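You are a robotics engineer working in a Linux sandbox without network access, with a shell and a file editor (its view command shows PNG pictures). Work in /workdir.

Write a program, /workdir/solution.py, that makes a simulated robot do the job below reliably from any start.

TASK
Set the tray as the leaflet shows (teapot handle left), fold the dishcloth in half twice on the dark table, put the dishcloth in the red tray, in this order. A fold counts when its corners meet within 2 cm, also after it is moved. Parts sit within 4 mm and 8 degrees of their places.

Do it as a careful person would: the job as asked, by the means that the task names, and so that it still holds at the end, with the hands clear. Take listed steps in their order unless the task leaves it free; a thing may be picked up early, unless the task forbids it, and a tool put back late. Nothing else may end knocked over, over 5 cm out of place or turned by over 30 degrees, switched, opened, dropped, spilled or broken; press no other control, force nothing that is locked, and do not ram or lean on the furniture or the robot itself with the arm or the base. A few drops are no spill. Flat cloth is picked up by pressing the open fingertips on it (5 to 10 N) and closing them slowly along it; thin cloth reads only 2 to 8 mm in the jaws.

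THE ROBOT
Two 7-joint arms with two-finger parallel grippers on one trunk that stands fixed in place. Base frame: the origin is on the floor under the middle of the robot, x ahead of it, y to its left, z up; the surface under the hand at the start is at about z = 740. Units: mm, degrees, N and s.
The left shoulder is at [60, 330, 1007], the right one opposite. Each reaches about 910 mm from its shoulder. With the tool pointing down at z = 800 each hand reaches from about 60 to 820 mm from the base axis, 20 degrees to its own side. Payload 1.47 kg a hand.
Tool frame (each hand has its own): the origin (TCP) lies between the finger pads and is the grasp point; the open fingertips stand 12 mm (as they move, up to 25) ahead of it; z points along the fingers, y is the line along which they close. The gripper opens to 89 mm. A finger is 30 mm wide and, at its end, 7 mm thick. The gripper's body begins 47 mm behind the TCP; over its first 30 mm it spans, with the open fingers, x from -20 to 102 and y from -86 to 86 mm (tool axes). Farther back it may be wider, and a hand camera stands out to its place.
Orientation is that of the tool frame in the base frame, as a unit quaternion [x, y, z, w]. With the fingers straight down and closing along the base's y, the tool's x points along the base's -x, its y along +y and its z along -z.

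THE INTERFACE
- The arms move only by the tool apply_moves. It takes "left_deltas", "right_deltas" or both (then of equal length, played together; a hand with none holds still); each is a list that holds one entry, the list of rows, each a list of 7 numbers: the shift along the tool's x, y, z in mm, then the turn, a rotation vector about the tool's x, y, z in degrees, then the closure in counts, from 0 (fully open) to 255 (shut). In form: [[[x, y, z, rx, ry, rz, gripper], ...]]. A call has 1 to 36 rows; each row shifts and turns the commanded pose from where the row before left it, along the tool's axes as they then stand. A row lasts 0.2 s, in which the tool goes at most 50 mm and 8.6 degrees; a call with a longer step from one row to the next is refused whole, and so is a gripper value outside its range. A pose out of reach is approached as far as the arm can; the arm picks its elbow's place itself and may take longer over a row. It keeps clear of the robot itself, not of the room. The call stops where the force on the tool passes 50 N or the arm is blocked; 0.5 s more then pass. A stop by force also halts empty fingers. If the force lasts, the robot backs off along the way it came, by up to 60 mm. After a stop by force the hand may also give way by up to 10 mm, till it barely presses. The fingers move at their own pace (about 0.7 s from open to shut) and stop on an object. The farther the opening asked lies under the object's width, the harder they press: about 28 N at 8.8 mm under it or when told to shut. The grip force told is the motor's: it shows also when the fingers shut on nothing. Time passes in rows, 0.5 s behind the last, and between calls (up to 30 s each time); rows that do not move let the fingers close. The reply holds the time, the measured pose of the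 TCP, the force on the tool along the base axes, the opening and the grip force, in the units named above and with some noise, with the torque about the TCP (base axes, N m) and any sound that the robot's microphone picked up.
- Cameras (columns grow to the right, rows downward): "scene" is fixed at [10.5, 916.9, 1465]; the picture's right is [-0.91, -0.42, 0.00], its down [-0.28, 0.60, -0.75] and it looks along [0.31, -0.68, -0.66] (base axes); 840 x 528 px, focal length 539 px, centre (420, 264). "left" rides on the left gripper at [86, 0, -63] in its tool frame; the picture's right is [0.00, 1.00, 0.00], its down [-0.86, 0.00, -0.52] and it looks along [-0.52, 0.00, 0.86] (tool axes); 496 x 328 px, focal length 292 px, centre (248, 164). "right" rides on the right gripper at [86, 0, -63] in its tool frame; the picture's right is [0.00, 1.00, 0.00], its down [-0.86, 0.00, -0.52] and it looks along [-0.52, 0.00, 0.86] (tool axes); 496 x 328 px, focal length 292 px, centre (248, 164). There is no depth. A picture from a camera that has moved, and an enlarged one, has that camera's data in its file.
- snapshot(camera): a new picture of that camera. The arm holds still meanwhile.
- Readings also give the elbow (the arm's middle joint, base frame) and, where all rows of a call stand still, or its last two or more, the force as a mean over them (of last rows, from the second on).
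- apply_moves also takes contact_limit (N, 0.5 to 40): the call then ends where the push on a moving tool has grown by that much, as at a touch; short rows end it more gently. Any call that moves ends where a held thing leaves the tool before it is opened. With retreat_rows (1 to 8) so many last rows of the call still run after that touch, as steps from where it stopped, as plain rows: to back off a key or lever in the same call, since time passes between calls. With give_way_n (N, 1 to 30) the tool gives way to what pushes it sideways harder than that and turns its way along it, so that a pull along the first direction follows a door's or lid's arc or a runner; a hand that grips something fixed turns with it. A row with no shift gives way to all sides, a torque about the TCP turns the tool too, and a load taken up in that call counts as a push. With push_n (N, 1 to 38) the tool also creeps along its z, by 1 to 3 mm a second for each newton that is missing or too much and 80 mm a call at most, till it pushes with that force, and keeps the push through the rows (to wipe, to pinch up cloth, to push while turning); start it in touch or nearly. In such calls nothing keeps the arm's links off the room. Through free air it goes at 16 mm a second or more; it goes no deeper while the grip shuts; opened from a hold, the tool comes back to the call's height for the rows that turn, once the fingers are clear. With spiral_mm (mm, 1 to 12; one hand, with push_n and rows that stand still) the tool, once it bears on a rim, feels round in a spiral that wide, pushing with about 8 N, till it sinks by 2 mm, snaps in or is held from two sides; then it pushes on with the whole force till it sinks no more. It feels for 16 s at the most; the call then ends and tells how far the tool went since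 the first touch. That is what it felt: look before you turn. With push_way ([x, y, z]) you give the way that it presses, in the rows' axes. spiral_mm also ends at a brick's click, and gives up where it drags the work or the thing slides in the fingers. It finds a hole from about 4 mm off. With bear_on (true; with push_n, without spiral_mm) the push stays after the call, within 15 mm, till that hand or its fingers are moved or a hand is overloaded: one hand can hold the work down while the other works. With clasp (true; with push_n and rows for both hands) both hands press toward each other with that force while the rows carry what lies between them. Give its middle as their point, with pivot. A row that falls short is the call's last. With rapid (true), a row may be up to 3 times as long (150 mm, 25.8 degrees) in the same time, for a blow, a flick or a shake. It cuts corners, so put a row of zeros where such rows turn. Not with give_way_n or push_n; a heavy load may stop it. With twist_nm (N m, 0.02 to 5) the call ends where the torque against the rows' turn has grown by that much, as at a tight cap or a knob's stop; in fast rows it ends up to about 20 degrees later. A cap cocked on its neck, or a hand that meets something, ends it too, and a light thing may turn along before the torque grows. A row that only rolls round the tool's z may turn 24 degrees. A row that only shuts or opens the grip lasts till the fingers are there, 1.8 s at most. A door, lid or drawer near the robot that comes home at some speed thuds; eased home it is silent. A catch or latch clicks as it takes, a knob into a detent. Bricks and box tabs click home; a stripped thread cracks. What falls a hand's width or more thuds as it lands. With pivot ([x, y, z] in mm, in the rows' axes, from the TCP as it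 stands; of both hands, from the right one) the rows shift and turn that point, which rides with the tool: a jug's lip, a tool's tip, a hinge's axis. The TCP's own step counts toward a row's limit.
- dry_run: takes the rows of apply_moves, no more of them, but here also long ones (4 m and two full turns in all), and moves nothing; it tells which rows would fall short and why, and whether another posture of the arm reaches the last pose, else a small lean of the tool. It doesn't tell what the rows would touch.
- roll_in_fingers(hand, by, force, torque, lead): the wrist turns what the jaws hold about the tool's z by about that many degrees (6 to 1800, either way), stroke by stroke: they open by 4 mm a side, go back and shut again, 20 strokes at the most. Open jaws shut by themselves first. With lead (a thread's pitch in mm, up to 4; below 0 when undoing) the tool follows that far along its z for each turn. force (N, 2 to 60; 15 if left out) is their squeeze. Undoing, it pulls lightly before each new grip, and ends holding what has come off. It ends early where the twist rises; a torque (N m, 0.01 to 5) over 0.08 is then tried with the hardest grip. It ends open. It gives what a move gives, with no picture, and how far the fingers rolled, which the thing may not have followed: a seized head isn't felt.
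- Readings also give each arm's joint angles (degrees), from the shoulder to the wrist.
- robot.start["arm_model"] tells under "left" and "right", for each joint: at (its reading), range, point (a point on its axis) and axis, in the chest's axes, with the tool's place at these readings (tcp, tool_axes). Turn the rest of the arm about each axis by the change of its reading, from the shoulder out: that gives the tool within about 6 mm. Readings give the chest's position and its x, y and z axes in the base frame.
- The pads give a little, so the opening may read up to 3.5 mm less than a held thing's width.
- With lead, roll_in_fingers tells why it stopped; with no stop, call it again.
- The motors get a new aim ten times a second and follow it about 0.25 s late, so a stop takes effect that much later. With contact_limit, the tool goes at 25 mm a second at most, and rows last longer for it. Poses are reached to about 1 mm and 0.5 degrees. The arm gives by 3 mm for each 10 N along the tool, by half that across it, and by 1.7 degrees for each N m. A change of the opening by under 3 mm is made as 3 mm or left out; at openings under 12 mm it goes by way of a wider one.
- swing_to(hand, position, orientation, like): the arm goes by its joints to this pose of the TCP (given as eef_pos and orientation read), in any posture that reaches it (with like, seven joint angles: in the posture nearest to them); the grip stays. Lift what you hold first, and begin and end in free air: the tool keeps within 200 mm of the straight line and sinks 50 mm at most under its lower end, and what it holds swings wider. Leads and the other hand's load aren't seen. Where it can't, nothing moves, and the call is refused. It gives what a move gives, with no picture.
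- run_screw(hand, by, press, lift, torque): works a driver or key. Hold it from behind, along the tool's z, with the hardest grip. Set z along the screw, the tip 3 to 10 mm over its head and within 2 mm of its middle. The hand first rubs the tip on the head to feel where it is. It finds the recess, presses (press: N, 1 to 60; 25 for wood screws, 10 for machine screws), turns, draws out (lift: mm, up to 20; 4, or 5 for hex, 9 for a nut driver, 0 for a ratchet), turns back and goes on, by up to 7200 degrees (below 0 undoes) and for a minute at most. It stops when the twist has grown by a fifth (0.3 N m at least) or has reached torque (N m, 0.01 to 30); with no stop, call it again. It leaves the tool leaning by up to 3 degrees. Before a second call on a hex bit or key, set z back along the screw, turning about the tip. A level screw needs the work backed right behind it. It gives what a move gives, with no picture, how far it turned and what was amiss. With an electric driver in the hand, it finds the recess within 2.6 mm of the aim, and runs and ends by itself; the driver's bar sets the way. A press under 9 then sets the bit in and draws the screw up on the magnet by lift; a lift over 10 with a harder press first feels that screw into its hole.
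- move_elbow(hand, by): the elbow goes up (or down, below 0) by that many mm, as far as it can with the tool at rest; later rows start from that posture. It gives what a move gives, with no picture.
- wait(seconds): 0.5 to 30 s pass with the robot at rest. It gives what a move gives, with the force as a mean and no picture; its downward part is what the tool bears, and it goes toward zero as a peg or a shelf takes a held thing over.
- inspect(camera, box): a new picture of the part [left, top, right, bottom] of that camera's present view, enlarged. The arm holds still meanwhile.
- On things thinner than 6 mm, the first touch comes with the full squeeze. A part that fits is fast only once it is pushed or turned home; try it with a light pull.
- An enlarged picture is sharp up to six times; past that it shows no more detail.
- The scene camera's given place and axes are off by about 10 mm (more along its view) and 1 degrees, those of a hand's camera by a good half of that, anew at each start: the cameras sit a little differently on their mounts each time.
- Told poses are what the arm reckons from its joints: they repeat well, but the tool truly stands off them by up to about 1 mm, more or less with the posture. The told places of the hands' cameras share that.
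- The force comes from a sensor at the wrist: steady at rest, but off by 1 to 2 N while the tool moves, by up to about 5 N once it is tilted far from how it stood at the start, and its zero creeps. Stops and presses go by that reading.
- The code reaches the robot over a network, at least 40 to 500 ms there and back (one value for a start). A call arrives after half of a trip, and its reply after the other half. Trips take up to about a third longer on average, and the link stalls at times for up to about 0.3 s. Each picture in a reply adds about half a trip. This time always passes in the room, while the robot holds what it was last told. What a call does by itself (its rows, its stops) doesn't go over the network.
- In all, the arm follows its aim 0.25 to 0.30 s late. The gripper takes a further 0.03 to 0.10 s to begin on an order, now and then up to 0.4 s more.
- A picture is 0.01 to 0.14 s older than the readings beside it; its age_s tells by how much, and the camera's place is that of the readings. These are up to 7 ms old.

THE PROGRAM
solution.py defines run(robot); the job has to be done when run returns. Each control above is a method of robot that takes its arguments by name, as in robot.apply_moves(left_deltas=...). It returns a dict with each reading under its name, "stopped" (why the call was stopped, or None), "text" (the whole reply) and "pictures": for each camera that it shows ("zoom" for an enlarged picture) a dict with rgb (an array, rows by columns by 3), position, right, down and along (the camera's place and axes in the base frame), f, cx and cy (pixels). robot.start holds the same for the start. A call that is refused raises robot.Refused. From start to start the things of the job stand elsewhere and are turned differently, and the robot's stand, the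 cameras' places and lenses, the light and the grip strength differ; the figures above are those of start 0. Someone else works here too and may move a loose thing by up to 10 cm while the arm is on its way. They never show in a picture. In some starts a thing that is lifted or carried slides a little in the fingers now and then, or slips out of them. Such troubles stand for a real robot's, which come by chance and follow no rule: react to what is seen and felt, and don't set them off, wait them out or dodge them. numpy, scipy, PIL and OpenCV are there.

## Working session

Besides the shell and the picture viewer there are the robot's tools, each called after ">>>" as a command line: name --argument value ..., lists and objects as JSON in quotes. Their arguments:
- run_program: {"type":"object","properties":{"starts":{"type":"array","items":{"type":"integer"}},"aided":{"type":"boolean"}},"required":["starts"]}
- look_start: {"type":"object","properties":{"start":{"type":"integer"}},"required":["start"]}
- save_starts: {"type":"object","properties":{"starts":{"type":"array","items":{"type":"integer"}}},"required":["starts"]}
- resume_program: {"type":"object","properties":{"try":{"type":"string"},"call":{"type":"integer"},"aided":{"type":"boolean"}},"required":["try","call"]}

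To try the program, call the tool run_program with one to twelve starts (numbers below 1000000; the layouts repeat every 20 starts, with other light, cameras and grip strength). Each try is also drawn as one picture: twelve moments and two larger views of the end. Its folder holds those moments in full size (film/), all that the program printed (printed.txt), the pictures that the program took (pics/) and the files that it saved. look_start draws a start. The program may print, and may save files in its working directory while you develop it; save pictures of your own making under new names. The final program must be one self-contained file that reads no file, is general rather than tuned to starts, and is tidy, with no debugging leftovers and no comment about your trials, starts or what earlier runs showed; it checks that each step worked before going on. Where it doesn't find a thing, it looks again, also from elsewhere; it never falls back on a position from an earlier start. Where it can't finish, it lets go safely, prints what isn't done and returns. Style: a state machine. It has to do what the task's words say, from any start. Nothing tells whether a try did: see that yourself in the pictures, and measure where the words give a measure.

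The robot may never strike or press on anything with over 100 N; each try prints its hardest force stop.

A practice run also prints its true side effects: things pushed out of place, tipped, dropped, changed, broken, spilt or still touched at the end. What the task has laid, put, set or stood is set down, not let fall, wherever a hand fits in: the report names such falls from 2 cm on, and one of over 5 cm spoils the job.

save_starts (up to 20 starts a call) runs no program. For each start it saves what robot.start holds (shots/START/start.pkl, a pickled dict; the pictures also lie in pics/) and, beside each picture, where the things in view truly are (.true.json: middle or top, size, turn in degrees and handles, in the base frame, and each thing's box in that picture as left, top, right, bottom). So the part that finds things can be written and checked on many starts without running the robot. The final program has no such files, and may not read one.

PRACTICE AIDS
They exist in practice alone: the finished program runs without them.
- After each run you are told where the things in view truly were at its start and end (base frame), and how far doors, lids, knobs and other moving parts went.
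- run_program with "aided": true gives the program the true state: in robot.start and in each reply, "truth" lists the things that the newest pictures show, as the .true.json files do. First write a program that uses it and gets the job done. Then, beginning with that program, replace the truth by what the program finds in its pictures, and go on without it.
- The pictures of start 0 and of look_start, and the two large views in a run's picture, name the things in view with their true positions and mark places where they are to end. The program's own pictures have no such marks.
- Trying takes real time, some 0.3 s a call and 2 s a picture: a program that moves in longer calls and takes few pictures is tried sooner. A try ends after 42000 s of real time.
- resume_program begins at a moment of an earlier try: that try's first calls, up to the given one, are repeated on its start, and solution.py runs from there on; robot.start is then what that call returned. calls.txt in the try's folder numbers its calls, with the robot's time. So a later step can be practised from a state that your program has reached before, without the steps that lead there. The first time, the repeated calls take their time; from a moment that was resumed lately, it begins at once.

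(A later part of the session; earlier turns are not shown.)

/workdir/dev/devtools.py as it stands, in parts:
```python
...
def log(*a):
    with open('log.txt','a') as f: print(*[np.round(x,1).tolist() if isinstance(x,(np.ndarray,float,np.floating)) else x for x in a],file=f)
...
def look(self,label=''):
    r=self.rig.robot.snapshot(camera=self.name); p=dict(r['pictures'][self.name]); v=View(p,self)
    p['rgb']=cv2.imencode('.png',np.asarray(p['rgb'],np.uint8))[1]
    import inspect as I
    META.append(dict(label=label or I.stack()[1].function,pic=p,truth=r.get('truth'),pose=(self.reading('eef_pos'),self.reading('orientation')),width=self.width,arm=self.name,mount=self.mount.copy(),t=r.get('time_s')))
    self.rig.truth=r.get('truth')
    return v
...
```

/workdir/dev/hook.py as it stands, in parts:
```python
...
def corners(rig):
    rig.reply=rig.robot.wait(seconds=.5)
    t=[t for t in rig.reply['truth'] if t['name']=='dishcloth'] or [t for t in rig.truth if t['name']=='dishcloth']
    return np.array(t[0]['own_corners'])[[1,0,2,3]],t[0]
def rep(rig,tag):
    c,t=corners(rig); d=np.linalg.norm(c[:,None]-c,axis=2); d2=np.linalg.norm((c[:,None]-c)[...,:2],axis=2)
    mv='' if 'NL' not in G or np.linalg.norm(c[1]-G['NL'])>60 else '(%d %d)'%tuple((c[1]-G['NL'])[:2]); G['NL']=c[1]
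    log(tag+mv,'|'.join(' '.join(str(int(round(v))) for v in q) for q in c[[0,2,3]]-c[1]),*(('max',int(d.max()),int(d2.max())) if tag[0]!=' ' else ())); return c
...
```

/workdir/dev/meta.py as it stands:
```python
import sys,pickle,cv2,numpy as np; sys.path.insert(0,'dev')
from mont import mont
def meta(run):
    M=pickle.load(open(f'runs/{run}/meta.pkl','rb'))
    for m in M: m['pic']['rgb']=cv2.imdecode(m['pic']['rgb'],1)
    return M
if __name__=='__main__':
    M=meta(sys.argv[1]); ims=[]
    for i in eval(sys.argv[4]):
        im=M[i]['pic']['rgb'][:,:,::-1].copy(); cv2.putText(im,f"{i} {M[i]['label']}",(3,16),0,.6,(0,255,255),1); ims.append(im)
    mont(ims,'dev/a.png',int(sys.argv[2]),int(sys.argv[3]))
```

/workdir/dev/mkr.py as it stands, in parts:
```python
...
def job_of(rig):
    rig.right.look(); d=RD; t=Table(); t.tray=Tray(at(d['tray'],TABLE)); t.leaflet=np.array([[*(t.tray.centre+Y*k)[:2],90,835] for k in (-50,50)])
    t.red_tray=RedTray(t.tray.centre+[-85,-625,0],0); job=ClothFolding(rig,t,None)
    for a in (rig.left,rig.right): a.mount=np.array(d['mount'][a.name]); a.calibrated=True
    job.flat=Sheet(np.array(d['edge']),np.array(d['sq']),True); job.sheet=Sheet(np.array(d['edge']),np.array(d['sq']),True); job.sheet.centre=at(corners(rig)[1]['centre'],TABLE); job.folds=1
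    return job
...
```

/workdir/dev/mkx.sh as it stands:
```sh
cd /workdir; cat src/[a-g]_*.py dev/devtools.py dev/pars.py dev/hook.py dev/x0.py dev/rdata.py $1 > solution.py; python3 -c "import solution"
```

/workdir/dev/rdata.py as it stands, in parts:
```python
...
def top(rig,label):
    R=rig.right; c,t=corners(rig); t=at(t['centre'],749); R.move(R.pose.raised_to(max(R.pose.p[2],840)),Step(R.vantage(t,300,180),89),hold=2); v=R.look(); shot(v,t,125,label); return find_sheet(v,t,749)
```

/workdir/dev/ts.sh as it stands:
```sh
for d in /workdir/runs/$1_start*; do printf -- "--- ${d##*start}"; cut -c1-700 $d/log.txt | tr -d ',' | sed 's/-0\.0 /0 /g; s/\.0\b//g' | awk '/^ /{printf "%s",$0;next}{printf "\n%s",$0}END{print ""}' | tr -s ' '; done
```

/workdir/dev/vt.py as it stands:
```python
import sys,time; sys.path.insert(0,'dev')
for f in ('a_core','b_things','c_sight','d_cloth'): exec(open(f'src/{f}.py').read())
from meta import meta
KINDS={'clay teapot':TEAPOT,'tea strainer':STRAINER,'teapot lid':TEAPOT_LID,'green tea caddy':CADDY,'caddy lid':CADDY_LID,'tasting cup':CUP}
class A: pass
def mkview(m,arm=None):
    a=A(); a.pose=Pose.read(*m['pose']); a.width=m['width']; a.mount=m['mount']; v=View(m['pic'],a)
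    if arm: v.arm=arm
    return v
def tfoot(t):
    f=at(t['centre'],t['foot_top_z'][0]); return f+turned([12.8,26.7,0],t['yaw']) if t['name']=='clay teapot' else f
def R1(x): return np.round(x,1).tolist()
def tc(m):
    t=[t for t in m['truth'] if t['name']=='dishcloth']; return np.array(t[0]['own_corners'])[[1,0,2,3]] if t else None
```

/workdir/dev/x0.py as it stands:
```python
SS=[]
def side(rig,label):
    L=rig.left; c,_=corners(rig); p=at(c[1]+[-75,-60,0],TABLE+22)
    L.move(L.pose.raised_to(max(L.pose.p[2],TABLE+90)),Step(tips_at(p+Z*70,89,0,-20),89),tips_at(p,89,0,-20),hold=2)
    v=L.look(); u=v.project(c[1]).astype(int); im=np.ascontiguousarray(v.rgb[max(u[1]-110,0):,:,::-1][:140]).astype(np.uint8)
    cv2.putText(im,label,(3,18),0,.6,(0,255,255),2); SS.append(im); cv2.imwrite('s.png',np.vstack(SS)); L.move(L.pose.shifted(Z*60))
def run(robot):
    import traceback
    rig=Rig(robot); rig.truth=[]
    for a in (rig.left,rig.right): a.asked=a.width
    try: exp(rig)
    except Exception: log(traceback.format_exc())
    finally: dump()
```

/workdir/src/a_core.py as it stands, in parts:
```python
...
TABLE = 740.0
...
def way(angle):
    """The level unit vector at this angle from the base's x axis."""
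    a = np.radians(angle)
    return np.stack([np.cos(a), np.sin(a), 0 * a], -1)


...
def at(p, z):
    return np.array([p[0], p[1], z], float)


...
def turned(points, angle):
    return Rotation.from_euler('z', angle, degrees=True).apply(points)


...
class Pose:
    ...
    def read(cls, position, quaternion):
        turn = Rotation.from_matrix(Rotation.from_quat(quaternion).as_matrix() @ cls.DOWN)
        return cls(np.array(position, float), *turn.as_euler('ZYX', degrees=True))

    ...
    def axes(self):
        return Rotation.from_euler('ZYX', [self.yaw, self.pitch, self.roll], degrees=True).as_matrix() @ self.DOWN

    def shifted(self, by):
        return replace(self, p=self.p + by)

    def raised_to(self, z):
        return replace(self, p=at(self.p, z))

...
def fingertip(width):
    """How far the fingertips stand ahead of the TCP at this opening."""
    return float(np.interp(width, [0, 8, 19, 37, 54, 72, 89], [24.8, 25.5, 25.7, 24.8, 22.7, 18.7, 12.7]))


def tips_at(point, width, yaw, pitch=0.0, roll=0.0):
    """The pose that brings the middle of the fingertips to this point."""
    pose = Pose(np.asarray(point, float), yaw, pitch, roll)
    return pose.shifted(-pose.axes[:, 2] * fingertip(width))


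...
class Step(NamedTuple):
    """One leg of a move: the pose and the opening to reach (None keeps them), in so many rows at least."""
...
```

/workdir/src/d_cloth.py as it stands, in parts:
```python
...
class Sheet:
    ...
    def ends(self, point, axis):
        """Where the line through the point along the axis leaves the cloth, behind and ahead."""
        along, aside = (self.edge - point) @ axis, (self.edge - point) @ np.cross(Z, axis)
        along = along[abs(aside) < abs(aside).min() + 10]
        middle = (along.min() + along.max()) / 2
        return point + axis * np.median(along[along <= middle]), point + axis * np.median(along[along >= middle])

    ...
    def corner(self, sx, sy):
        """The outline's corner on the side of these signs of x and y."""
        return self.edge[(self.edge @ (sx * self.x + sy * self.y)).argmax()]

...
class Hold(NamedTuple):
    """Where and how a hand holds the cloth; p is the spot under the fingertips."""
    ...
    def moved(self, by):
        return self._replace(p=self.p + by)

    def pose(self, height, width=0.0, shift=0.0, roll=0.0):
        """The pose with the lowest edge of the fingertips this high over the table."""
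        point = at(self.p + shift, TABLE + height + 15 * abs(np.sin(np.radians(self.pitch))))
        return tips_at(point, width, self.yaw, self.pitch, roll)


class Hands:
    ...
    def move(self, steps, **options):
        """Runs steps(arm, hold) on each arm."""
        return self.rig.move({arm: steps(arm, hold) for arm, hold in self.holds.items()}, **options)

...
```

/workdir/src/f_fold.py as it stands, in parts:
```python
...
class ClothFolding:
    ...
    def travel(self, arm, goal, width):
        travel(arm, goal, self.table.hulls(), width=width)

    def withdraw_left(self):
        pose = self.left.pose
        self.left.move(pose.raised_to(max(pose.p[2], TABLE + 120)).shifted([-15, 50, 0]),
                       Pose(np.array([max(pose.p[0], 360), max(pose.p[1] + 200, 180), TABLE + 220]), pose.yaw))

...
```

View /workdir/start0/pics/000_scene.png

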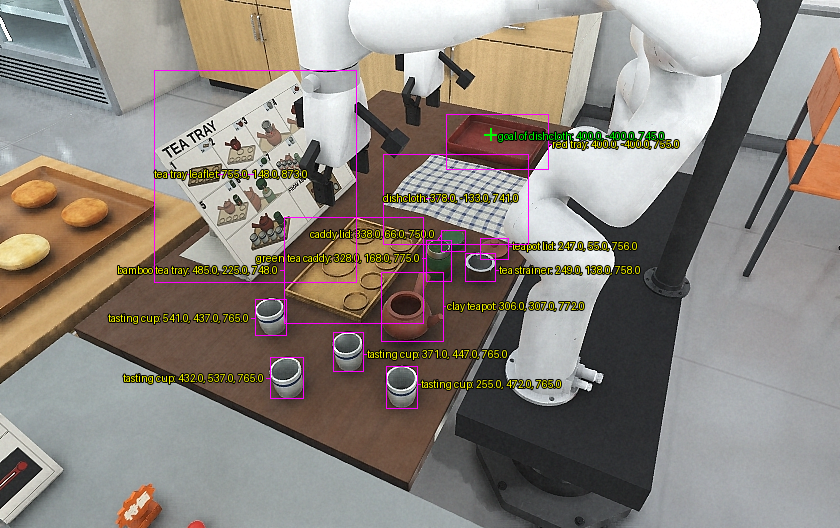

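```bash
cd /workdir && tail -n 3 runs/075_start138/calls.txt | cut -c1-150; cat runs/075_start138/log.txt | tr '\n' ';'; cat > dev/t4.py <<'E'
exec(open('dev/vt.py').read())
for r in ('062_start138','062_start140','062_start143','062_start144','062_start142','062_start141'):
    M=meta(r); seen=set()
    for i,m in enumerate(M):
        T=[t for t in m['truth'] if t['name']=='dishcloth']
        if T and m['label'].startswith('confirm'):
            c=np.array(T[0]['own_corners'])[[1,0,2,3]]
            if c[:,2].max()>742: print(r[-3:],i,(c[:,2]-740).round(1).tolist(),end='; ')
    print()
print({k:v for k,v in T[0].items()} if T else '')
E
python3 dev/t4.py; python3 -c "import mujoco" ; which gcc cc g++ clang; nproc
```

```text
278 497.9 s wait
279 500.1 s apply_moves
280 500.3 s snapshot
z -1.0; w 10.4; grip 6 1 3|5 -6 4|11 -2 -1; P 7 2 7|5 -19 9|11 0 -1; P 8 9 10|2 -6 33|12 -3 -1; P(4 -45) 8 -3 9|0 -25 4|9 -8 -2; down(1 11) 7 -4 9|0 -28 13|9 -10 -2;END(0 0) 7 -3 9|0 -26 11|9 -10 -2 max 28 26;138 66 [2.0, 3.0, 1.0, 1.0]; 138 73 [12.0, 2.0, 15.0, 1.0]; 
140 65 [3.0, 3.0, 1.0, 1.0]; 140 72 [13.0, 3.0, 12.0, 1.0]; 
143 68 [2.0, 3.0, 1.0, 1.0]; 143 75 [12.0, 3.0, 16.0, 1.0]; 
144 75 [1.0, 3.0, 1.0, 1.0]; 144 82 [11.0, 2.0, 12.0, 1.0]; 
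142 92 [2.0, 3.0, 1.0, 1.0]; 142 98 [3.0, 3.0, 1.0, 1.0]; 142 105 [13.0, 5.0, 18.0, 1.0]; 
141 71 [1.0, 3.0, 1.0, 1.0]; 141 79 [11.0, 3.0, 14.0, 1.0]; 
{'name': 'dishcloth', 'centre': [503.0, -365.0, 754.0], 'corners': [[415.0, -425.0, 746.0], [570.0, -441.0, 749.0], [593.0, -315.0, 761.0], [429.0, -304.0, 784.0]], 'top_z': 785.0, 'own_corners': [[429.0, -304.0, 784.0], [440.0, -312.0, 785.0], [438.0, -318.0, 755.0], [440.0, -303.0, 783.0]], 'lies_open': 0.26}
2which: no gcc in (/usr/local/sbin:/usr/local/bin:/usr/sbin:/usr/bin:/sbin:/bin)
which: no cc in (/usr/local/sbin:/usr/local/bin:/usr/sbin:/usr/bin:/sbin:/bin)
which: no g++ in (/usr/local/sbin:/usr/local/bin:/usr/sbin:/usr/bin:/sbin:/bin)
which: no clang in (/usr/local/sbin:/usr/local/bin:/usr/sbin:/usr/bin:/sbin:/bin)
```

```bash
cd /tmp && python3 -c "import mujoco; print(mujoco.__version__)"; free -g | head -2
```

```text
3.10.0
               total        used        free      shared  buff/cache   available
Mem:               3           0           3           0           0           3
```

```bash
cd /workdir && cat > dev/x1.py <<'E'
def nip(job,p,yaw,op,F,mv,z0,lift=22):
    rig=job.rig; R=rig.right; h=Hold(p,yaw)
    job.travel(R,h.pose(60,op),op); R.move(h.pose(z0+8,op),pace=10,hold=2); R.move(Step(rows=6),push_n=F,bear_on=True)
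    ws=np.linspace(op,14,int((op-14)/6)+2)[1:]
    R.move(*[Step(R.pose.shifted(Z*(fingertip(w)-fingertip(op))),w) for w in ws],Step(width=0),hold=2,push_n=F,bear_on=True)
    R.move(h.pose(z0+lift),pace=6,hold=2); log('w',R.width); rep(rig,' up'); R.look()
    h=h.moved(mv); R.move(h.pose(z0+lift),h.pose(z0+6),pace=5,hold=1); rep(rig,' mv')
    R.move(*[Step(h.pose(z0+5,w),w) for w in np.linspace(14,op,4)],hold=2); R.move(h.pose(60,op),pace=10,hold=1); rep(rig,' end')
def exp(rig):
    job=job_of(rig); top(rig,'s')
    c=rep(rig,'S'); nip(job,c[2]+[20,-26,0],180,36,4,Y*20,12); top(rig,'a')
    c=rep(rig,'S'); nip(job,c[2]+[26,-18,0],90,36,4,Y*(c[1]-c[2])[1],12); top(rig,'b')
    c=rep(rig,'S'); nip(job,c[2]+[24,-24,0],225,40,4,Y*(c[1]-c[2])[1],12); top(rig,'c')
E
sh dev/mkx.sh dev/x1.py
```

```text
(no output)
```

>>> resume_program --try "075_start138" --call 280 --aided true

```text
start 138: the program ran to its end; ended at 594 s after 53 calls; force stops 0; side effects: none; picture: runs/076_start138/film.png
truly, at the start (base frame, mm): clay teapot middle [393.0, 223.0, 772.0], turned -93.0 degrees; tea strainer middle [355.0, 73.0, 758.0], turned 76.0 degrees; teapot lid middle [366.0, -45.0, 756.0], turned 94.0 degrees; green tea caddy middle [455.0, 119.0, 775.0], turned 0.0 degrees; caddy lid middle [442.0, -32.0, 750.0], turned 90.0 degrees; tasting cup middle [500.0, 327.0, 765.0], turned 2.0 degrees; tasting cup middle [337.0, 438.0, 765.0], turned -24.0 degrees; tasting cup middle [567.0, 440.0, 765.0], turned 68.0 degrees; tasting cup middle [484.0, 415.0, 765.0], turned -104.0 degrees; dishcloth middle [469.0, -234.0, 741.0], its own corners [[301.0, -83.0, 741.0], [287.0, -356.0, 741.0], [630.0, -379.0, 741.0], [643.0, -105.0, 742.0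]], 100% lying open; dark table top [630.0, -100.0, 740.0], turned -90.0 degrees; towel basket top [500.0, -500.0, 745.0], turned -90.0 degrees; bamboo tea tray middle [585.0, 125.0, 748.0], turned -90.0 degrees; red tray middle [500.0, -500.0, 755.0], turned -90.0 degrees; tea tray leaflet middle [824.0, 104.0, 873.0], turned -81.0 degrees
truly, at the end (base frame, mm): clay teapot middle [632.0, 172.0, 780.0], turned -179.0 degrees; tea strainer middle [620.0, 146.0, 796.0], turned 95.0 degrees; teapot lid middle [621.0, 146.0, 823.0], turned 124.0 degrees; green tea caddy middle [626.0, 37.0, 783.0], turned -9.0 degrees; caddy lid middle [626.0, 37.0, 814.0], turned 92.0 degrees; tasting cup middle [533.0, 30.0, 773.0], turned -29.0 degrees; tasting cup middle [533.0, 221.0, 773.0], turned 47.0 degrees; tasting cup middle [533.0, 158.0, 773.0], turned 8.0 degrees; tasting cup middle [533.0, 94.0, 773.0], turned 146.0 degrees; dishcloth middle [507.0, -484.0, 749.0], its own corners [[432.0, -418.0, 748.0], [437.0, -420.0, 754.0], [438.0, -428.0, 753.0], [439.0, -426.0, 746.0]], 26% lying open; dark table top [630.0, -100.0, 740.0], turned -90.0 degrees; towel basket top [500.0, -500.0, 745.0], turned -90.0 degrees; red tray middle [500.0, -500.0, 755.0], turned -90.0 degrees; bamboo tea tray middle [585.0, 125.0, 748.0], turned -90.0 degrees
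```

```bash
cd /workdir && sh dev/ts.sh 076
```

```text
--- 138
S 7 -3 9|0 -26 11|9 -10 -2 max 28 26
w 2.4 up(0 2) 7 -3 8|-1 -37 22|9 -10 -2 mv(0 1) 7 -3 8|-1 -20 8|9 -10 -2 end(0 0) 8 -3 7|2 -14 4|9 -10 -2
S(0 0) 8 -3 7|2 -14 4|9 -10 -2 max 14 14
w 0 up(1 0) 7 -2 6|7 -11 5|9 -10 -2 mv(0 0) 7 -2 6|7 -11 5|9 -10 -2 end(0 0) 7 -2 6|7 -11 5|9 -10 -2
S(0 0) 7 -2 6|7 -11 5|9 -10 -2 max 13 13
w 0 up(6 -5) 5 -2 6|6 -10 5|7 -8 -2 mv(0 0) 5 -2 6|6 -10 5|7 -8 -2 end(0 0) 5 -2 6|6 -10 5|7 -8 -2
```

View /workdir/runs/076_start138/z.png

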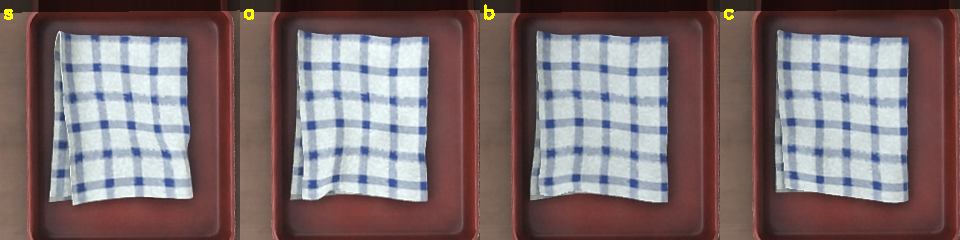

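```bash
cd /workdir && for r in 066 067 068 069 070 071 072 073; do sh dev/ts.sh $r | grep -E "^---|END|TRAY" | cut -c1-110 | tr '\n' ' '; echo; done; sh dev/ts.sh 062 | grep -E "^---|_TRAY" | cut -c1-60 | awk '/^---/{printf "\n%s",$0;n=0;next}{if(n++<1)printf " %s",$0}'; for r in 070 071 072; do ls runs/${r}_*/*.py 2>/dev/null; done; ls runs/072_*
```

```text
--- 138 s 7 0 10|5 -9 13|11 -2 -1 s(-1 -5) 7 0 10|6 -9 12|12 -2 -1 s(4 16) 7 0 10|8 -10 14|12 -3 -1 END(1 3) 7 -3 10|6 -18 9|11 -2 -1 max 21 18 
--- 138 
--- 138 END(0 0) -22 -7 7|-23 -20 7|4 -9 9 max 31 30 
--- 138 END(-1 0) 7 -2 10|-1 -14 13|8 -5 -1 max 19 14 END(0 0) 16 -3 -4|4 -9 -12|7 -3 -10 max 16 16 
--- 138 END(0 1) 14 -1 8|11 -17 8|8 -5 -2 max 21 20 on(0 0) 14 -1 8|12 -17 7|8 -5 -2 
--- 138 END(0 3) 11 -1 7|11 -17 9|6 -6 -2 max 22 20 z 26 on(0 -6) 12 0 7|12 -17 9|7 -5 -2 
--- 138 END(-1 0) 11 -4 9|10 -28 14|8 -4 -2 max 32 29 on(24 30) 22 6 30|12 -10 21|6 0 -6 
--- 138 END(0 0) 7 0 10|6 -10 12|11 -2 -1 max 16 11 

--- 137
--- 138 _TRAY 9 -6 -2|-12 -28 -35|15 5 -2 max 53 42 sz 185 145 st 3 
--- 139
--- 140 _TRAY 13 26 8|10 7 11|10 -2 -2 max 30 29 sz 183 146 st 3 19 
--- 141 _TRAY 11 -8 1|9 -14 -29|11 1 -1 max 33 16 sz 178 147 st -8 1
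--- 142 _TRAY 18 12 16|5 1 6|16 6 -1 max 26 21 sz 180 141 st 9 11 
--- 143 _TRAY 0 -18 -11|-2 -21 -8|22 8 20 max 46 37 sz 185 146 st 16
--- 144 _TRAY 8 -1 1|6 -16 -4|11 0 -7 max 17 17 sz 183 143 st -7 19 runs/070_start138/solution.py
runs/071_start138/solution.py
runs/072_start138/solution.py
calls.txt
film
film.png
log.txt
meta.pkl
pics
printed.txt
solution.py
z.png
```

```bash
cd /workdir && for r in 071 072; do echo "== $r"; awk 'f{print} /^    R=rig.right; c,t=corners\(rig\); t=at/{f=1}' runs/${r}_start138/solution.py; done | awk '!s[$0]++'; sh dev/ts.sh 070; sh dev/ts.sh 071; sh dev/ts.sh 072
```

```text
== 071
def apex(job,s,depth=22,F=3,op=84):
    rig=job.rig; R=rig.right; d=way(s.turn+135); a=s.corner(1,-1); h=Hold(a+d*depth,s.turn+135)
    job.travel(R,h.pose(40,op),op); R.move(h.pose(4,op),pace=8,hold=1); R.move(Step(rows=5),push_n=F,bear_on=True); R.look()
    ws=np.linspace(op,14,14)[1:]
    R.move(*[Step(R.pose.shifted(Z*(fingertip(w)-fingertip(op))),w) for w in ws],Step(width=0),hold=2,push_n=F,bear_on=True); log('apex',depth,'w',R.width); rep(rig,' grip'); R.look()
    R.move(h.pose(45,0,-d*15),pace=10,hold=1); rep(rig,' up'); R.look()
    return h,d
def drop(job,h,z=4):
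    rig=job.rig; R=rig.right
    R.move(h.pose(z),pace=10,hold=1); rep(rig,' down'); R.move(Step(h.pose(z,45),45,4),hold=2); R.move(h.pose(60,45),pace=12,hold=1); rep(rig,'END'); R.look(); return top(rig,'e')

def ang(job):
    c,_=corners(job.rig); log(' a',round(180-heading(c.mean(0)-job.right.pose.p)),(c[1]-job.table.red_tray.centre).astype(int))
def to_tray(job,h,d,back=85,H=55):
    rig=job.rig; R=rig.right; red=job.table.red_tray; f=lambda x,y,yaw: Hold(red.centre+turned([x,y,0],red.turn),red.turn+yaw)
    R.move(f(-back,120,100).pose(H),f(-back,-25,100).pose(H),pace=12,hold=1); rep(rig,' P'); ang(job)
    R.move(f(-back+25,-52,120).pose(H),f(0,-52,135).pose(H),pace=12,hold=1); rep(rig,' P'); ang(job); g=f(70,-52,140); R.move(g.pose(30),pace=12,hold=1); rep(rig,' P'); ang(job); return drop(job,g,10)
def centre(job,s,F=3):
    R=job.right; red=job.table.red_tray; a=Hold(s.centre,s.turn+90); b=Hold(red.centre,red.turn+90)
    job.travel(R,a.pose(50,70),70); R.move(a.pose(20,70),pace=10,hold=2); R.move(Step(rows=7),push_n=F,bear_on=True); rep(job.rig,' on')
    R.move(b.pose(0,70).raised_to(R.pose.p[2]),Step(rows=1),pace=4,push_n=F,bear_on=True); R.move(R.pose.shifted(Z*50),pace=10,hold=1); rep(job.rig,'SLID'); t=top(job.rig,'c'); log(s.centre-red.centre,s.turn,t.centre-red.centre,t.turn)
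def tz(rig): log(' z',int(corners(rig)[1]['top_z']-740))
def iron(job,s,inset=14,F=15,z0=0,xs=(-70,-25,20,65),go=0):
    R=job.right; rig=job.rig
    for k in xs:
        h=Hold(s.ends(s.centre+s.x*k,s.y)[0]+s.y*inset,s.turn+180)
        R.move(Step(h.pose(35+z0,8),8),pace=30); R.move(h.pose(8+z0,8),pace=6,hold=1); R.move(Step(rows=6),push_n=F,bear_on=True)
        if k==xs[0]: rep(rig,' on')
        R.move(R.pose.shifted(Z*30),pace=6)
    rep(rig,'IRON'); tz(rig)
def exp(rig):
    job=job_of(rig); rig.left.go_to_rest(); s=top(rig,'s'); rep(rig,'S'); tz(rig); iron(job,s); s=top(rig,'s')
    s=to_tray(job,*apex(job,s,20),back=65); tz(rig); iron(job,s,z0=5); top(rig,'e')
== 072
def brush(job,s,z,k=25,z0=5,frm=5,to=5):
    R=job.right; rig=job.job if hasattr(job,'job') else job.rig; a,b=s.ends(s.corner(-1,1)+s.x*k,s.y); a=Hold(a+s.y*frm,s.turn+180); b=Hold(b-s.y*to,s.turn+180)
    R.move(Step(a.pose(50,0),0),pace=30); R.move(a.pose(z+z0),pace=8,hold=1); R.move(b.pose(z+z0),pace=8,hold=1); rep(rig,' on'); R.move(b.pose(50),pace=12,hold=1); rep(rig,'BR%d'%z)
def pull(job,s,by=14,z0=5):
    R=job.right; rig=job.rig; c,_=corners(rig); h=Hold(c[2]+s.x*24-s.y*48,s.turn+180); op=40
    R.move(Step(h.pose(50,op),op),pace=30); R.move(h.pose(12+z0,op),pace=8,hold=1); R.move(Step(rows=6),push_n=6,bear_on=True); rep(rig,' on')
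    R.move(Step(R.pose.shifted(s.y*by/2),op-by,5),hold=2,push_n=6,bear_on=True); rep(rig,' shut'); R.look()
    p=R.pose; q=p.rolled(-20); e=lambda v: v.to_base([0,(op-by)/2+7,25]); q=q.shifted(e(p)-e(q)); log(' ',e(p)[1]<p.p[1],q.to_base([0,-15,25])[2]-p.to_base([0,-15,25])[2]); R.move(q,hold=2); rep(rig,' roll'); R.move(q.shifted(Z*40),pace=10,hold=1); rep(rig,'PULL')
    job=job_of(rig); rig.left.go_to_rest(); s=top(rig,'s')
    s=to_tray(job,*apex(job,s,20),back=30)
    for z in (13,9,7): brush(job,s,z)
    s=top(rig,'e'); pull(job,s); pull(job,s,20); top(rig,'e')
--- 138
S 7 0 10|5 -9 13|11 -2 -1 max 16 11
apex 26 w 4.8 grip(8 -6) 6 -3 13|3 -16 14|9 -3 -2 up(25 -15) 6 -2 9|3 -15 10|9 -4 -2 P 2 -4 9|-14 -11 13|0 -10 0 a 83 [-100 147 1] P 13 -4 3|3 -16 7|5 -8 -3 a 51 [-111 84 9] P(26 -38) 14 0 5|9 -15 3|8 -5 -2 a 32 [-85 46 8] down(0 -1) 14 0 6|10 -15 3|8 -5 -2
END(0 1) 14 -1 8|11 -17 8|8 -5 -2 max 21 20 on(0 0) 14 -1 8|12 -17 7|8 -5 -2
SLID(-4 25) 13 -3 8|9 -19 7|7 -5 -2 max 22 21
[12.3 -16.2 9] 5.9 [-0.5 -3 9] -1.5
--- 138
S 7 0 10|5 -9 13|11 -2 -1 max 16 11 z 20 on(0 0) 7 0 10|5 -9 13|11 -2 -1
IRON(-1 0) 7 -1 10|6 -12 13|12 -2 -1 max 18 13 z 21
apex 20 w 4.8 grip(3 -1) 6 -2 10|3 -16 13|9 -4 -2 up(24 -18) 9 -1 9|5 -14 11|10 -4 -2 P 7 -7 5|-6 -16 11|2 -11 0 a 77 [-106 155 1] P 6 -3 12|1 -17 12|3 -7 1 a 43 [-136 82 23] P(35 -42) 12 0 8|13 -15 9|7 -5 -2 a 28 [-101 40 8] down(-1 1) 11 0 8|12 -16 10|7 -6 -1
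END(0 3) 11 -1 7|11 -17 9|6 -6 -2 max 22 20 z 26 on(0 -6) 12 0 7|12 -17 9|7 -5 -2
IRON(3 0) 11 0 7|11 -15 9|6 -6 -2 max 20 18 z 25
--- 138
apex 20 w 4.8 grip 8 0 7|4 -17 13|10 -4 -2 up(24 -25) 10 1 7|8 -15 11|10 -2 -2 P 3 -7 7|-12 -19 15|3 -9 0 a 80 [-55 159 1] P 6 -4 -4|-6 -17 -10|6 -1 -15 a 63 [-75 95 33] P(-10 -31) 10 -4 8|10 -27 13|8 -4 -2 a 36 [-85 64 8] down(-1 0) 11 -5 8|10 -27 13|9 -4 -2
END(-1 0) 11 -4 9|10 -28 14|8 -4 -2 max 32 29 on(24 30) 22 6 30|12 -10 21|6 0 -6
BR13(0 0) 22 6 30|12 -10 21|6 0 -6 max 39 22 on(30 17) 37 16 21|26 -26 30|-3 -16 -14
BR9(2 4) 35 15 20|22 -23 32|-5 -20 -12 max 62 53 on(0 -2) 39 12 26|23 -28 33|-4 -18 -12
BR7(3 4) 36 16 15|22 -16 31|-7 -22 -11 max 63 57 on(5 4) 55 -2 3|42 -6 1|-10 -15 -19 shut(-2 -1) 57 -3 6|41 -4 4|-8 -14 -18 True 12 roll(-7 -2) 60 -2 13|39 -1 11|-4 -12 -16
PULL(-1 0) 60 -1 13|40 -1 12|-3 -12 -16 max 70 63 on(12 -9) 56 4 -16|40 0 10|-4 -14 -15 shut(-3 4) 55 10 3|33 -2 16|-4 -13 -16 True 11 roll(0 1) 53 12 3|28 -10 22|-4 -13 -16
PULL(0 0) 53 13 3|28 3 14|-4 -13 -16 max 65 62
```

```bash
cd /workdir && cat > dev/x2.py <<'E'
def jaws(R,ws,F,keep=0*X,hold=2):
    w0=max(R.asked,4)
    R.move(*[Step(R.pose.shifted(Z*(fingertip(max(w,4))-fingertip(w0))-keep*(max(w,4)-w0)/2),w) for w in ws],hold=hold,push_n=F,bear_on=True)
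def gather(job,h,op,F,z0,keep=0*X):
    R=job.right; job.travel(R,h.pose(50,op),op); R.move(h.pose(z0,op),pace=8,hold=1); R.move(Step(rows=6),push_n=F,bear_on=True)
    jaws(R,[*np.linspace(op,14,int((op-14)/6)+2)[1:],0],F,keep); log(' w',R.width)
def spread(job,op,F,keep=0*X):
    R=job.right; R.move(Step(rows=6),push_n=F,bear_on=True); rep(job.rig,' on'); jaws(R,np.linspace(12,op,int((op-12)/6)+2),F,keep); R.move(R.pose.shifted(Z*50),pace=10,hold=1)
def nip(job,mv,op=36,F=4,z0=12,dx=20,dy=26):
    rig=job.rig; R=rig.right; c,_=corners(rig); h=Hold(c[2]+[dx,-dy,0],180); log('nip'); gather(job,h,op,F,z0+8)
    R.move(h.pose(z0+20),h.pose(z0+20,0,mv),h.pose(z0+4,0,mv),pace=6,hold=1); spread(job,op,2,-Y); rep(rig,'NIP')
def cross(job,s,dx=-20,depth=18,op=84,F=3,H=50):
    rig=job.rig; R=rig.right; h=Hold(s.ends(s.centre+s.x*dx,s.y)[0]+s.y*depth,s.turn+90); gather(job,h,op,F,8); rep(rig,' grip'); R.look()
    red=job.table.red_tray; f=lambda y: Hold(red.centre+turned([dx,y,0],red.turn),red.turn+90)
    R.move(h.pose(H,0,-s.y*40),pace=10,hold=1); rep(rig,' up'); R.look(); R.move(f(20).pose(H),pace=12,hold=1); rep(rig,' P'); R.look(); R.move(f(-58).pose(H-10),pace=12,hold=1); rep(rig,' P')
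    R.move(f(-62).pose(14),pace=8,hold=1); rep(rig,' down'); spread(job,op,2); rep(rig,'END'); return top(rig,'e')
def slide(job,s,to,turn,F=3):
    R=job.right; a=Hold(s.centre,s.turn+90); b=Hold(to,turn+90)
    job.travel(R,a.pose(50,70),70); R.move(a.pose(20,70),pace=10,hold=2); R.move(Step(rows=7),push_n=F,bear_on=True)
    R.move(b.pose(0,70).raised_to(R.pose.p[2]),Step(rows=1),pace=6,push_n=F,bear_on=True); R.move(R.pose.shifted(Z*50),pace=10,hold=1); rep(job.rig,'SLID'); return top(job.rig,'c')
def apex(job,s,depth=22,op=84,F=3,H=50,path=((-25,20,120),(20,-35,130),(60,-52,135))):
    rig=job.rig; R=rig.right; d=way(s.turn+135); h=Hold(s.corner(1,-1)+d*depth,s.turn+135); gather(job,h,op,F,8); rep(rig,' grip')
    red=job.table.red_tray; f=lambda x,y,yaw: Hold(red.centre+turned([x,y,0],red.turn),red.turn+yaw)
    R.move(h.pose(H,0,-d*10),pace=10,hold=1); rep(rig,' up')
    for p in path: R.move(f(*p).pose(H),pace=12,hold=1); rep(rig,' P')
    R.move(f(76,-58,135).pose(14),pace=8,hold=1); rep(rig,' down'); spread(job,50,2); rep(rig,'END'); return top(rig,'e')
E
cat > dev/xx.sh <<'E'
cd /workdir; (cat dev/x2.py; echo "def exp(rig):"; echo "    job=job_of(rig); L,R=rig.left,rig.right; $1") > dev/x1.py; sh dev/mkx.sh dev/x1.py
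E
sh dev/xx.sh "s=cross(job,top(rig,'s')); nip(job,0*Y); top(rig,'n')"
```

```text
(no output)
```

>>> resume_program --try "062_start138" --call 244 --aided true

```text
start 138: the program ran to its end; ended at 524 s after 43 calls; force stops 0; side effects: none; picture: runs/077_start138/film.png
truly, at the start (base frame, mm): clay teapot middle [393.0, 223.0, 772.0], turned -93.0 degrees; tea strainer middle [355.0, 73.0, 758.0], turned 76.0 degrees; teapot lid middle [366.0, -45.0, 756.0], turned 94.0 degrees; green tea caddy middle [455.0, 119.0, 775.0], turned 0.0 degrees; caddy lid middle [442.0, -32.0, 750.0], turned 90.0 degrees; tasting cup middle [500.0, 327.0, 765.0], turned 2.0 degrees; tasting cup middle [337.0, 438.0, 765.0], turned -24.0 degrees; tasting cup middle [567.0, 440.0, 765.0], turned 68.0 degrees; tasting cup middle [484.0, 415.0, 765.0], turned -104.0 degrees; dishcloth middle [469.0, -234.0, 741.0], its own corners [[301.0, -83.0, 741.0], [287.0, -356.0, 741.0], [630.0, -379.0, 741.0], [643.0, -105.0, 742.0]], 100% lying open; dark table top [630.0, -100.0, 740.0], turned -90.0 degrees; towel basket top [500.0, -500.0, 745.0], turned -90.0 degrees; bamboo tea tray middle [585.0, 125.0, 748.0], turned -90.0 degrees; red tray middle [500.0, -500.0, 755.0], turned -90.0 degrees; tea tray leaflet middle [824.0, 104.0, 873.0], turned -81.0 degrees
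truly, at the end (base frame, mm): clay teapot middle [632.0, 172.0, 780.0], turned -179.0 degrees; tea strainer middle [620.0, 146.0, 796.0], turned 95.0 degrees; teapot lid middle [621.0, 146.0, 823.0], turned 124.0 degrees; green tea caddy middle [626.0, 37.0, 783.0], turned -9.0 degrees; caddy lid middle [626.0, 37.0, 814.0], turned 92.0 degrees; tasting cup middle [533.0, 30.0, 773.0], turned -29.0 degrees; tasting cup middle [533.0, 221.0, 773.0], turned 47.0 degrees; tasting cup middle [533.0, 158.0, 773.0], turned 8.0 degrees; tasting cup middle [533.0, 94.0, 773.0], turned 146.0 degrees; dishcloth middle [479.0, -495.0, 753.0], its own corners [[408.0, -427.0, 748.0], [415.0, -431.0, 753.0], [411.0, -445.0, 751.0], [414.0, -434.0, 746.0]], 25% lying open; dark table top [630.0, -100.0, 740.0], turned -90.0 degrees; towel basket top [500.0, -500.0, 745.0], turned -90.0 degrees; red tray middle [500.0, -500.0, 755.0], turned -90.0 degrees; bamboo tea tray middle [585.0, 125.0, 748.0], turned -90.0 degrees
```

```bash
cd /workdir && sh dev/xx.sh "s=slide(job,top(rig,'s'),job.table.red_tray.centre+[-110,205,0],0); s=apex(job,s); nip(job,0*Y); top(rig,'n')"
```

```text
(no output)
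```

>>> resume_program --try "062_start138" --call 244 --aided true

```text
start 138: the program ran to its end; ended at 547 s after 51 calls; force stops 0; side effects: none; picture: runs/078_start138/film.png
truly, at the start (base frame, mm): clay teapot middle [393.0, 223.0, 772.0], turned -93.0 degrees; tea strainer middle [355.0, 73.0, 758.0], turned 76.0 degrees; teapot lid middle [366.0, -45.0, 756.0], turned 94.0 degrees; green tea caddy middle [455.0, 119.0, 775.0], turned 0.0 degrees; caddy lid middle [442.0, -32.0, 750.0], turned 90.0 degrees; tasting cup middle [500.0, 327.0, 765.0], turned 2.0 degrees; tasting cup middle [337.0, 438.0, 765.0], turned -24.0 degrees; tasting cup middle [567.0, 440.0, 765.0], turned 68.0 degrees; tasting cup middle [484.0, 415.0, 765.0], turned -104.0 degrees; dishcloth middle [469.0, -234.0, 741.0], its own corners [[301.0, -83.0, 741.0], [287.0, -356.0, 741.0], [630.0, -379.0, 741.0], [643.0, -105.0, 742.0]], 100% lying open; dark table top [630.0, -100.0, 740.0], turned -90.0 degrees; towel basket top [500.0, -500.0, 745.0], turned -90.0 degrees; bamboo tea tray middle [585.0, 125.0, 748.0], turned -90.0 degrees; red tray middle [500.0, -500.0, 755.0], turned -90.0 degrees; tea tray leaflet middle [824.0, 104.0, 873.0], turned -81.0 degrees
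truly, at the end (base frame, mm): clay teapot middle [632.0, 172.0, 780.0], turned -179.0 degrees; tea strainer middle [620.0, 146.0, 796.0], turned 95.0 degrees; teapot lid middle [621.0, 146.0, 823.0], turned 124.0 degrees; green tea caddy middle [626.0, 37.0, 783.0], turned -9.0 degrees; caddy lid middle [626.0, 37.0, 814.0], turned 92.0 degrees; tasting cup middle [533.0, 30.0, 773.0], turned -29.0 degrees; tasting cup middle [533.0, 221.0, 773.0], turned 47.0 degrees; tasting cup middle [533.0, 158.0, 773.0], turned 8.0 degrees; tasting cup middle [533.0, 94.0, 773.0], turned 146.0 degrees; dishcloth middle [518.0, -503.0, 753.0], its own corners [[446.0, -415.0, 748.0], [450.0, -434.0, 757.0], [442.0, -461.0, 754.0], [451.0, -417.0, 746.0]], 25% lying open; dark table top [630.0, -100.0, 740.0], turned -90.0 degrees; towel basket top [500.0, -500.0, 745.0], turned -90.0 degrees; red tray middle [500.0, -500.0, 755.0], turned -90.0 degrees; bamboo tea tray middle [585.0, 125.0, 748.0], turned -90.0 degrees
```

```bash
cd /workdir && sh dev/ts.sh 077; sh dev/ts.sh 078; cat > dev/zs.py <<'E'
import sys,cv2,glob,numpy as np
ims=[cv2.imread(f) for r in sys.argv[1:] for f in sorted(glob.glob(f'runs/{r}*/z.png'))]; W=max(i.shape[1] for i in ims)
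im=np.vstack([np.pad(i,((0,0),(0,W-i.shape[1]),(0,0))) for i in ims]); f=min(.8,1200/W)
cv2.imwrite('dev/a.png',cv2.resize(im,None,fx=f,fy=f,interpolation=cv2.INTER_AREA))
E
python3 dev/zs.py 077 078
```

```text
--- 138 w 6.4 grip 11 1 8|6 -14 4|12 0 -1 up(24 -37) 3 -3 10|-8 -28 15|10 -2 0 P 4 -6 11|1 -22 9|6 -7 -4 P 8 -4 4|3 -30 0|5 -4 -1 down(-22 -9) 10 -3 5|4 -24 3|7 -4 -1 on(0 0) 9 -3 4|3 -24 2|6 -5 -2
END(-6 7) 9 -3 3|-1 -24 4|6 -7 -2 max 24 24
nip w 2.4 on(-4 3) 7 -3 7|2 -36 3|6 -7 -1
NIP(1 8) 7 -4 5|3 -18 3|6 -7 -2 max 18 18
--- 138
SLID 10 -6 9|4 -26 11|11 -3 -2 max 28 26 w 6.4 grip(6 -9) 11 -6 8|5 -29 9|9 -4 -2 up(18 -25) 12 -4 7|13 -28 7|10 -2 -2 P -1 -16 2|-18 -36 3|3 -6 -2 P 1 -3 -14|-8 -22 -24|9 1 -6 P(7 -13) 5 -19 8|1 -45 6|5 -2 -2 down(0 -4) 5 -19 8|3 -47 10|5 -1 -2 on(0 0) 5 -19 8|3 -47 10|5 -1 -2
END(2 2) 4 -20 8|0 -49 12|4 -3 -2 max 50 49
nip w 2 on(0 -2) 4 -20 9|0 -58 2|4 -2 -2
NIP(1 8) 4 -19 9|-4 -46 6|5 -2 -2 max 46 46
```

View /workdir/dev/a.png

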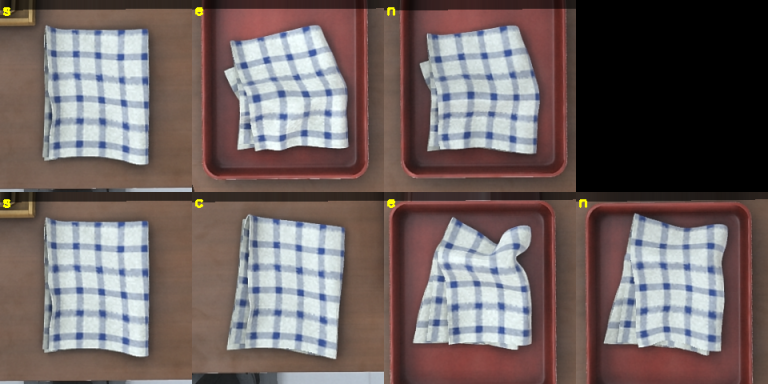

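```bash
cd /workdir && for s in 138 140 143 144; do python3 dev/mkr.py 062_$s; cp dev/rdata.py dev/rd$s.py; done
cat > dev/xx.sh <<'E'
cd /workdir; cp dev/rd$1.py dev/rdata.py; (cat dev/x2.py; echo "def exp(rig):"; echo "    job=job_of(rig); L,R=rig.left,rig.right; $2") > dev/x1.py; sh dev/mkx.sh dev/x1.py
E
cat >> dev/x2.py <<'E'
def lower_tip(p,w,yaw,lean,pitch=0):
    q=tips_at(p,w,yaw,pitch,-lean); return q.shifted(-q.axes[:,1]*w/2+Z*(7*np.sin(np.radians(lean))+15*abs(np.sin(np.radians(pitch)))))
def spat(job,s,path=(24,(18,8,42,55)),l0=42,dx=-15,pin=True):
    rig=job.rig; L,R=rig.left,rig.right; cr,oe=s.ends(s.centre+s.x*dx,s.y); yaw=s.turn+180; rep(rig,'S')
    f=lambda u,z,l,w: Step(lower_tip(at(cr+s.y*u,TABLE+z),w,yaw,l),w)
    job.travel(R,f(-10,45,l0,55).pose,55)
    if pin:
        p = Hold(s.ends(oe - s.y * 28, s.x)[0] + s.x * 22, s.turn-25, -28); job.travel(L, p.pose(100, 0, Y * 120), 0)
        L.move(p.pose(50), p.pose(10), pace=20, hold=1); L.move(Step(rows=4), push_n=8, bear_on=True)
    R.move(f(-10,4,l0,55),pace=10,hold=2); R.move(f(-10,-6,l0,55),pace=1,contact_limit=3)
    R.move(R.pose.shifted(Z*.8),R.pose.shifted(s.y*path[0]+Z*.8),pace=4,hold=1)
    for q in path[1:]: R.move(f(*q),pace=5,hold=1)
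    R.move(f(*q[:3],8),Step(width=0),pace=4,hold=3); R.look(); log(' w',R.width); rep(rig,' grip')
    if pin: L.move(L.pose.shifted(Z * 25), pace=15); job.withdraw_left()
def lay(job,path=((170,45,45),(95,45,45),(20,40,45),(-42,25,40)),end=-46):
    rig=job.rig; R=rig.right; red=job.table.red_tray; y=way(red.turn+90)
    f=lambda u,z,l,w=6: lower_tip(red.centre+y*u+Z*z,w,red.turn+180,l)
    for p in path: R.move(f(*p),pace=12,hold=1); rep(rig,' P')
    R.move(f(end,10,25),pace=8,hold=1); R.move(Step(f(end-8,10,25,35),35,3),Step(f(-62,30,20,45),45),f(-65,70,10,45),pace=6,hold=1); rep(rig,'END'); return top(rig,'e')
def nip(job,mv=None,op=36,F=4,z0=12,dx=20,dy=26):
    rig=job.rig; R=rig.right; c,_=corners(rig); h=Hold(c[2]+[dx,-dy,0],180); mv=at(c[[0,1,3]].mean(0)-c[2],0) if mv is None else mv; log('nip',mv[:2].round()); gather(job,h,op,F,z0+8)
    R.move(h.pose(z0+20),h.pose(z0+20,0,mv),h.pose(z0+4,0,mv),pace=6,hold=1); spread(job,op,2,-Y); rep(rig,'NIP'); top(rig,'n')
E
sh dev/xx.sh 138 "spat(job,top(rig,'s'),pin=False); lay(job); nip(job)"
```

```text
(no output)
```

>>> resume_program --try "062_start138" --call 244 --aided true

```text
start 138: the program ran to its end; ended at 516 s after 42 calls; force stops 0; side effects: none; picture: runs/079_start138/film.png
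truly, at the start (base frame, mm): clay teapot middle [393.0, 223.0, 772.0], turned -93.0 degrees; tea strainer middle [355.0, 73.0, 758.0], turned 76.0 degrees; teapot lid middle [366.0, -45.0, 756.0], turned 94.0 degrees; green tea caddy middle [455.0, 119.0, 775.0], turned 0.0 degrees; caddy lid middle [442.0, -32.0, 750.0], turned 90.0 degrees; tasting cup middle [500.0, 327.0, 765.0], turned 2.0 degrees; tasting cup middle [337.0, 438.0, 765.0], turned -24.0 degrees; tasting cup middle [567.0, 440.0, 765.0], turned 68.0 degrees; tasting cup middle [484.0, 415.0, 765.0], turned -104.0 degrees; dishcloth middle [469.0, -234.0, 741.0], its own corners [[301.0, -83.0, 741.0], [287.0, -356.0, 741.0], [630.0, -379.0, 741.0], [643.0, -105.0, 742.0]], 100% lying open; dark table top [630.0, -100.0, 740.0], turned -90.0 degrees; towel basket top [500.0, -500.0, 745.0], turned -90.0 degrees; bamboo tea tray middle [585.0, 125.0, 748.0], turned -90.0 degrees; red tray middle [500.0, -500.0, 755.0], turned -90.0 degrees; tea tray leaflet middle [824.0, 104.0, 873.0], turned -81.0 degrees
truly, at the end (base frame, mm): clay teapot middle [632.0, 172.0, 780.0], turned -179.0 degrees; tea strainer middle [620.0, 146.0, 796.0], turned 95.0 degrees; teapot lid middle [621.0, 146.0, 823.0], turned 124.0 degrees; green tea caddy middle [626.0, 37.0, 783.0], turned -9.0 degrees; caddy lid middle [626.0, 37.0, 814.0], turned 92.0 degrees; tasting cup middle [533.0, 30.0, 773.0], turned -29.0 degrees; tasting cup middle [533.0, 221.0, 773.0], turned 47.0 degrees; tasting cup middle [533.0, 158.0, 773.0], turned 8.0 degrees; tasting cup middle [533.0, 94.0, 773.0], turned 146.0 degrees; dishcloth middle [509.0, -487.0, 750.0], its own corners [[426.0, -416.0, 748.0], [433.0, -418.0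, 754.0], [430.0, -430.0, 756.0], [438.0, -421.0, 746.0]], 27% lying open; dark table top [630.0, -100.0, 740.0], turned -90.0 degrees; towel basket top [500.0, -499.0, 745.0], turned -90.0 degrees; red tray middle [500.0, -499.0, 755.0], turned -90.0 degrees; bamboo tea tray middle [585.0, 125.0, 748.0], turned -90.0 degrees
```

```bash
cd /workdir && sh dev/xx.sh 144 "spat(job,top(rig,'s'),dx=-25); lay(job); nip(job)"
```

```text
(no output)
```

>>> resume_program --try "062_start144" --call 273 --aided true

```text
start 144: the program ran to its end; ended at 547 s after 48 calls; force stops 0; side effects: none; picture: runs/080_start144/film.png
truly, at the start (base frame, mm): clay teapot middle [306.0, 282.0, 772.0], turned 1.0 degrees; tea strainer middle [260.0, 161.0, 758.0], turned 88.0 degrees; teapot lid middle [259.0, 69.0, 756.0], turned 83.0 degrees; green tea caddy middle [342.0, 138.0, 775.0], turned 87.0 degrees; caddy lid middle [339.0, 51.0, 750.0], turned 96.0 degrees; tasting cup middle [383.0, 508.0, 765.0], turned -138.0 degrees; tasting cup middle [430.0, 422.0, 765.0], turned 107.0 degrees; tasting cup middle [284.0, 417.0, 765.0], turned 106.0 degrees; tasting cup middle [510.0, 487.0, 765.0], turned 70.0 degrees; dishcloth middle [372.0, -136.0, 741.0], its own corners [[195.0, 4.0, 741.0], [198.0, -269.0, 741.0], [541.0, -270.0, 741.0], [537.0, 3.0, 742.0]], 100% lying open; dark table top [530.0, 0.0, 740.0], turned -90.0 degrees; bamboo tea tray middle [485.0, 225.0, 748.0], turned -90.0 degrees; tea tray leaflet middle [685.0, 293.0, 873.0], turned -90.0 degrees; red tray middle [400.0, -400.0, 755.0], turned -90.0 degrees
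truly, at the end (base frame, mm): clay teapot middle [533.0, 271.0, 780.0], turned 179.0 degrees; teapot lid middle [520.0, 245.0, 823.0], turned -177.0 degrees; green tea caddy middle [526.0, 137.0, 783.0], turned 48.0 degrees; caddy lid middle [526.0, 137.0, 814.0], turned 126.0 degrees; tasting cup middle [432.0, 320.0, 773.0], turned -78.0 degrees; tasting cup middle [434.0, 129.0, 773.0], turned 67.0 degrees; tasting cup middle [434.0, 193.0, 773.0], turned -14.0 degrees; tasting cup middle [432.0, 257.0, 773.0], turned 1.0 degrees; dishcloth middle [424.0, -384.0, 750.0], its own corners [[339.0, -315.0, 748.0], [348.0, -317.0, 751.0], [346.0, -321.0, 752.0], [351.0, -319.0, 746.0]], 26% lying open; dark table top [530.0, 0.0, 740.0], turned -90.0 degrees; towel basket top [400.0, -397.0, 745.0], turned -90.0 degrees; red tray middle [400.0, -397.0, 755.0], turned -90.0 degrees; bamboo tea tray middle [485.0, 225.0, 748.0], turned -90.0 degrees; tea tray leaflet middle [685.0, 293.0, 873.0], turned -90.0 degrees
```

```bash
cd /workdir && sh dev/ts.sh 079; sh dev/ts.sh 080; python3 dev/zs.py 079 080
```

```text
--- 138
S 7 0 10|5 -9 13|11 -2 -1 max 16 11 w 3.6 grip(-1 2) 8 -1 10|-3 -27 13|12 -3 -1 P 7 0 10|-2 -25 8|11 -2 -1 P 8 0 10|-3 -26 5|12 -2 -1 P 8 8 11|-2 -11 38|12 -5 -2 P(3 -47) 8 -3 9|-2 -29 10|12 -3 -2
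END(1 0) 8 -3 9|-3 -27 8|12 -4 -2 max 29 27
nip [10 25] w 2.4 on(-1 5) 7 -2 6|5 -33 1|12 -5 -1
NIP(1 3) 7 -2 6|4 -14 8|12 -5 -2 max 16 14
--- 144
S 8 -2 9|12 -11 10|11 -4 -1 max 19 16 w 2.6 grip(2 -3) 8 -1 4|13 -10 4|11 -3 -2 P 8 -2 8|3 -25 4|11 -4 -2 P 9 -2 8|3 -25 4|11 -4 -2 P 10 8 13|1 -16 44|12 -2 -1 P(2 -50) 8 -3 8|0 -29 10|11 -3 -2
END(1 -2) 8 -3 8|-1 -28 9|11 -3 -2 max 29 28
nip [7 26] w 2.3 on(-3 -1) 9 -1 3|6 -27 0|12 -3 -2
NIP(1 7) 9 -2 3|7 -6 4|12 -4 -2 max 12 12
```

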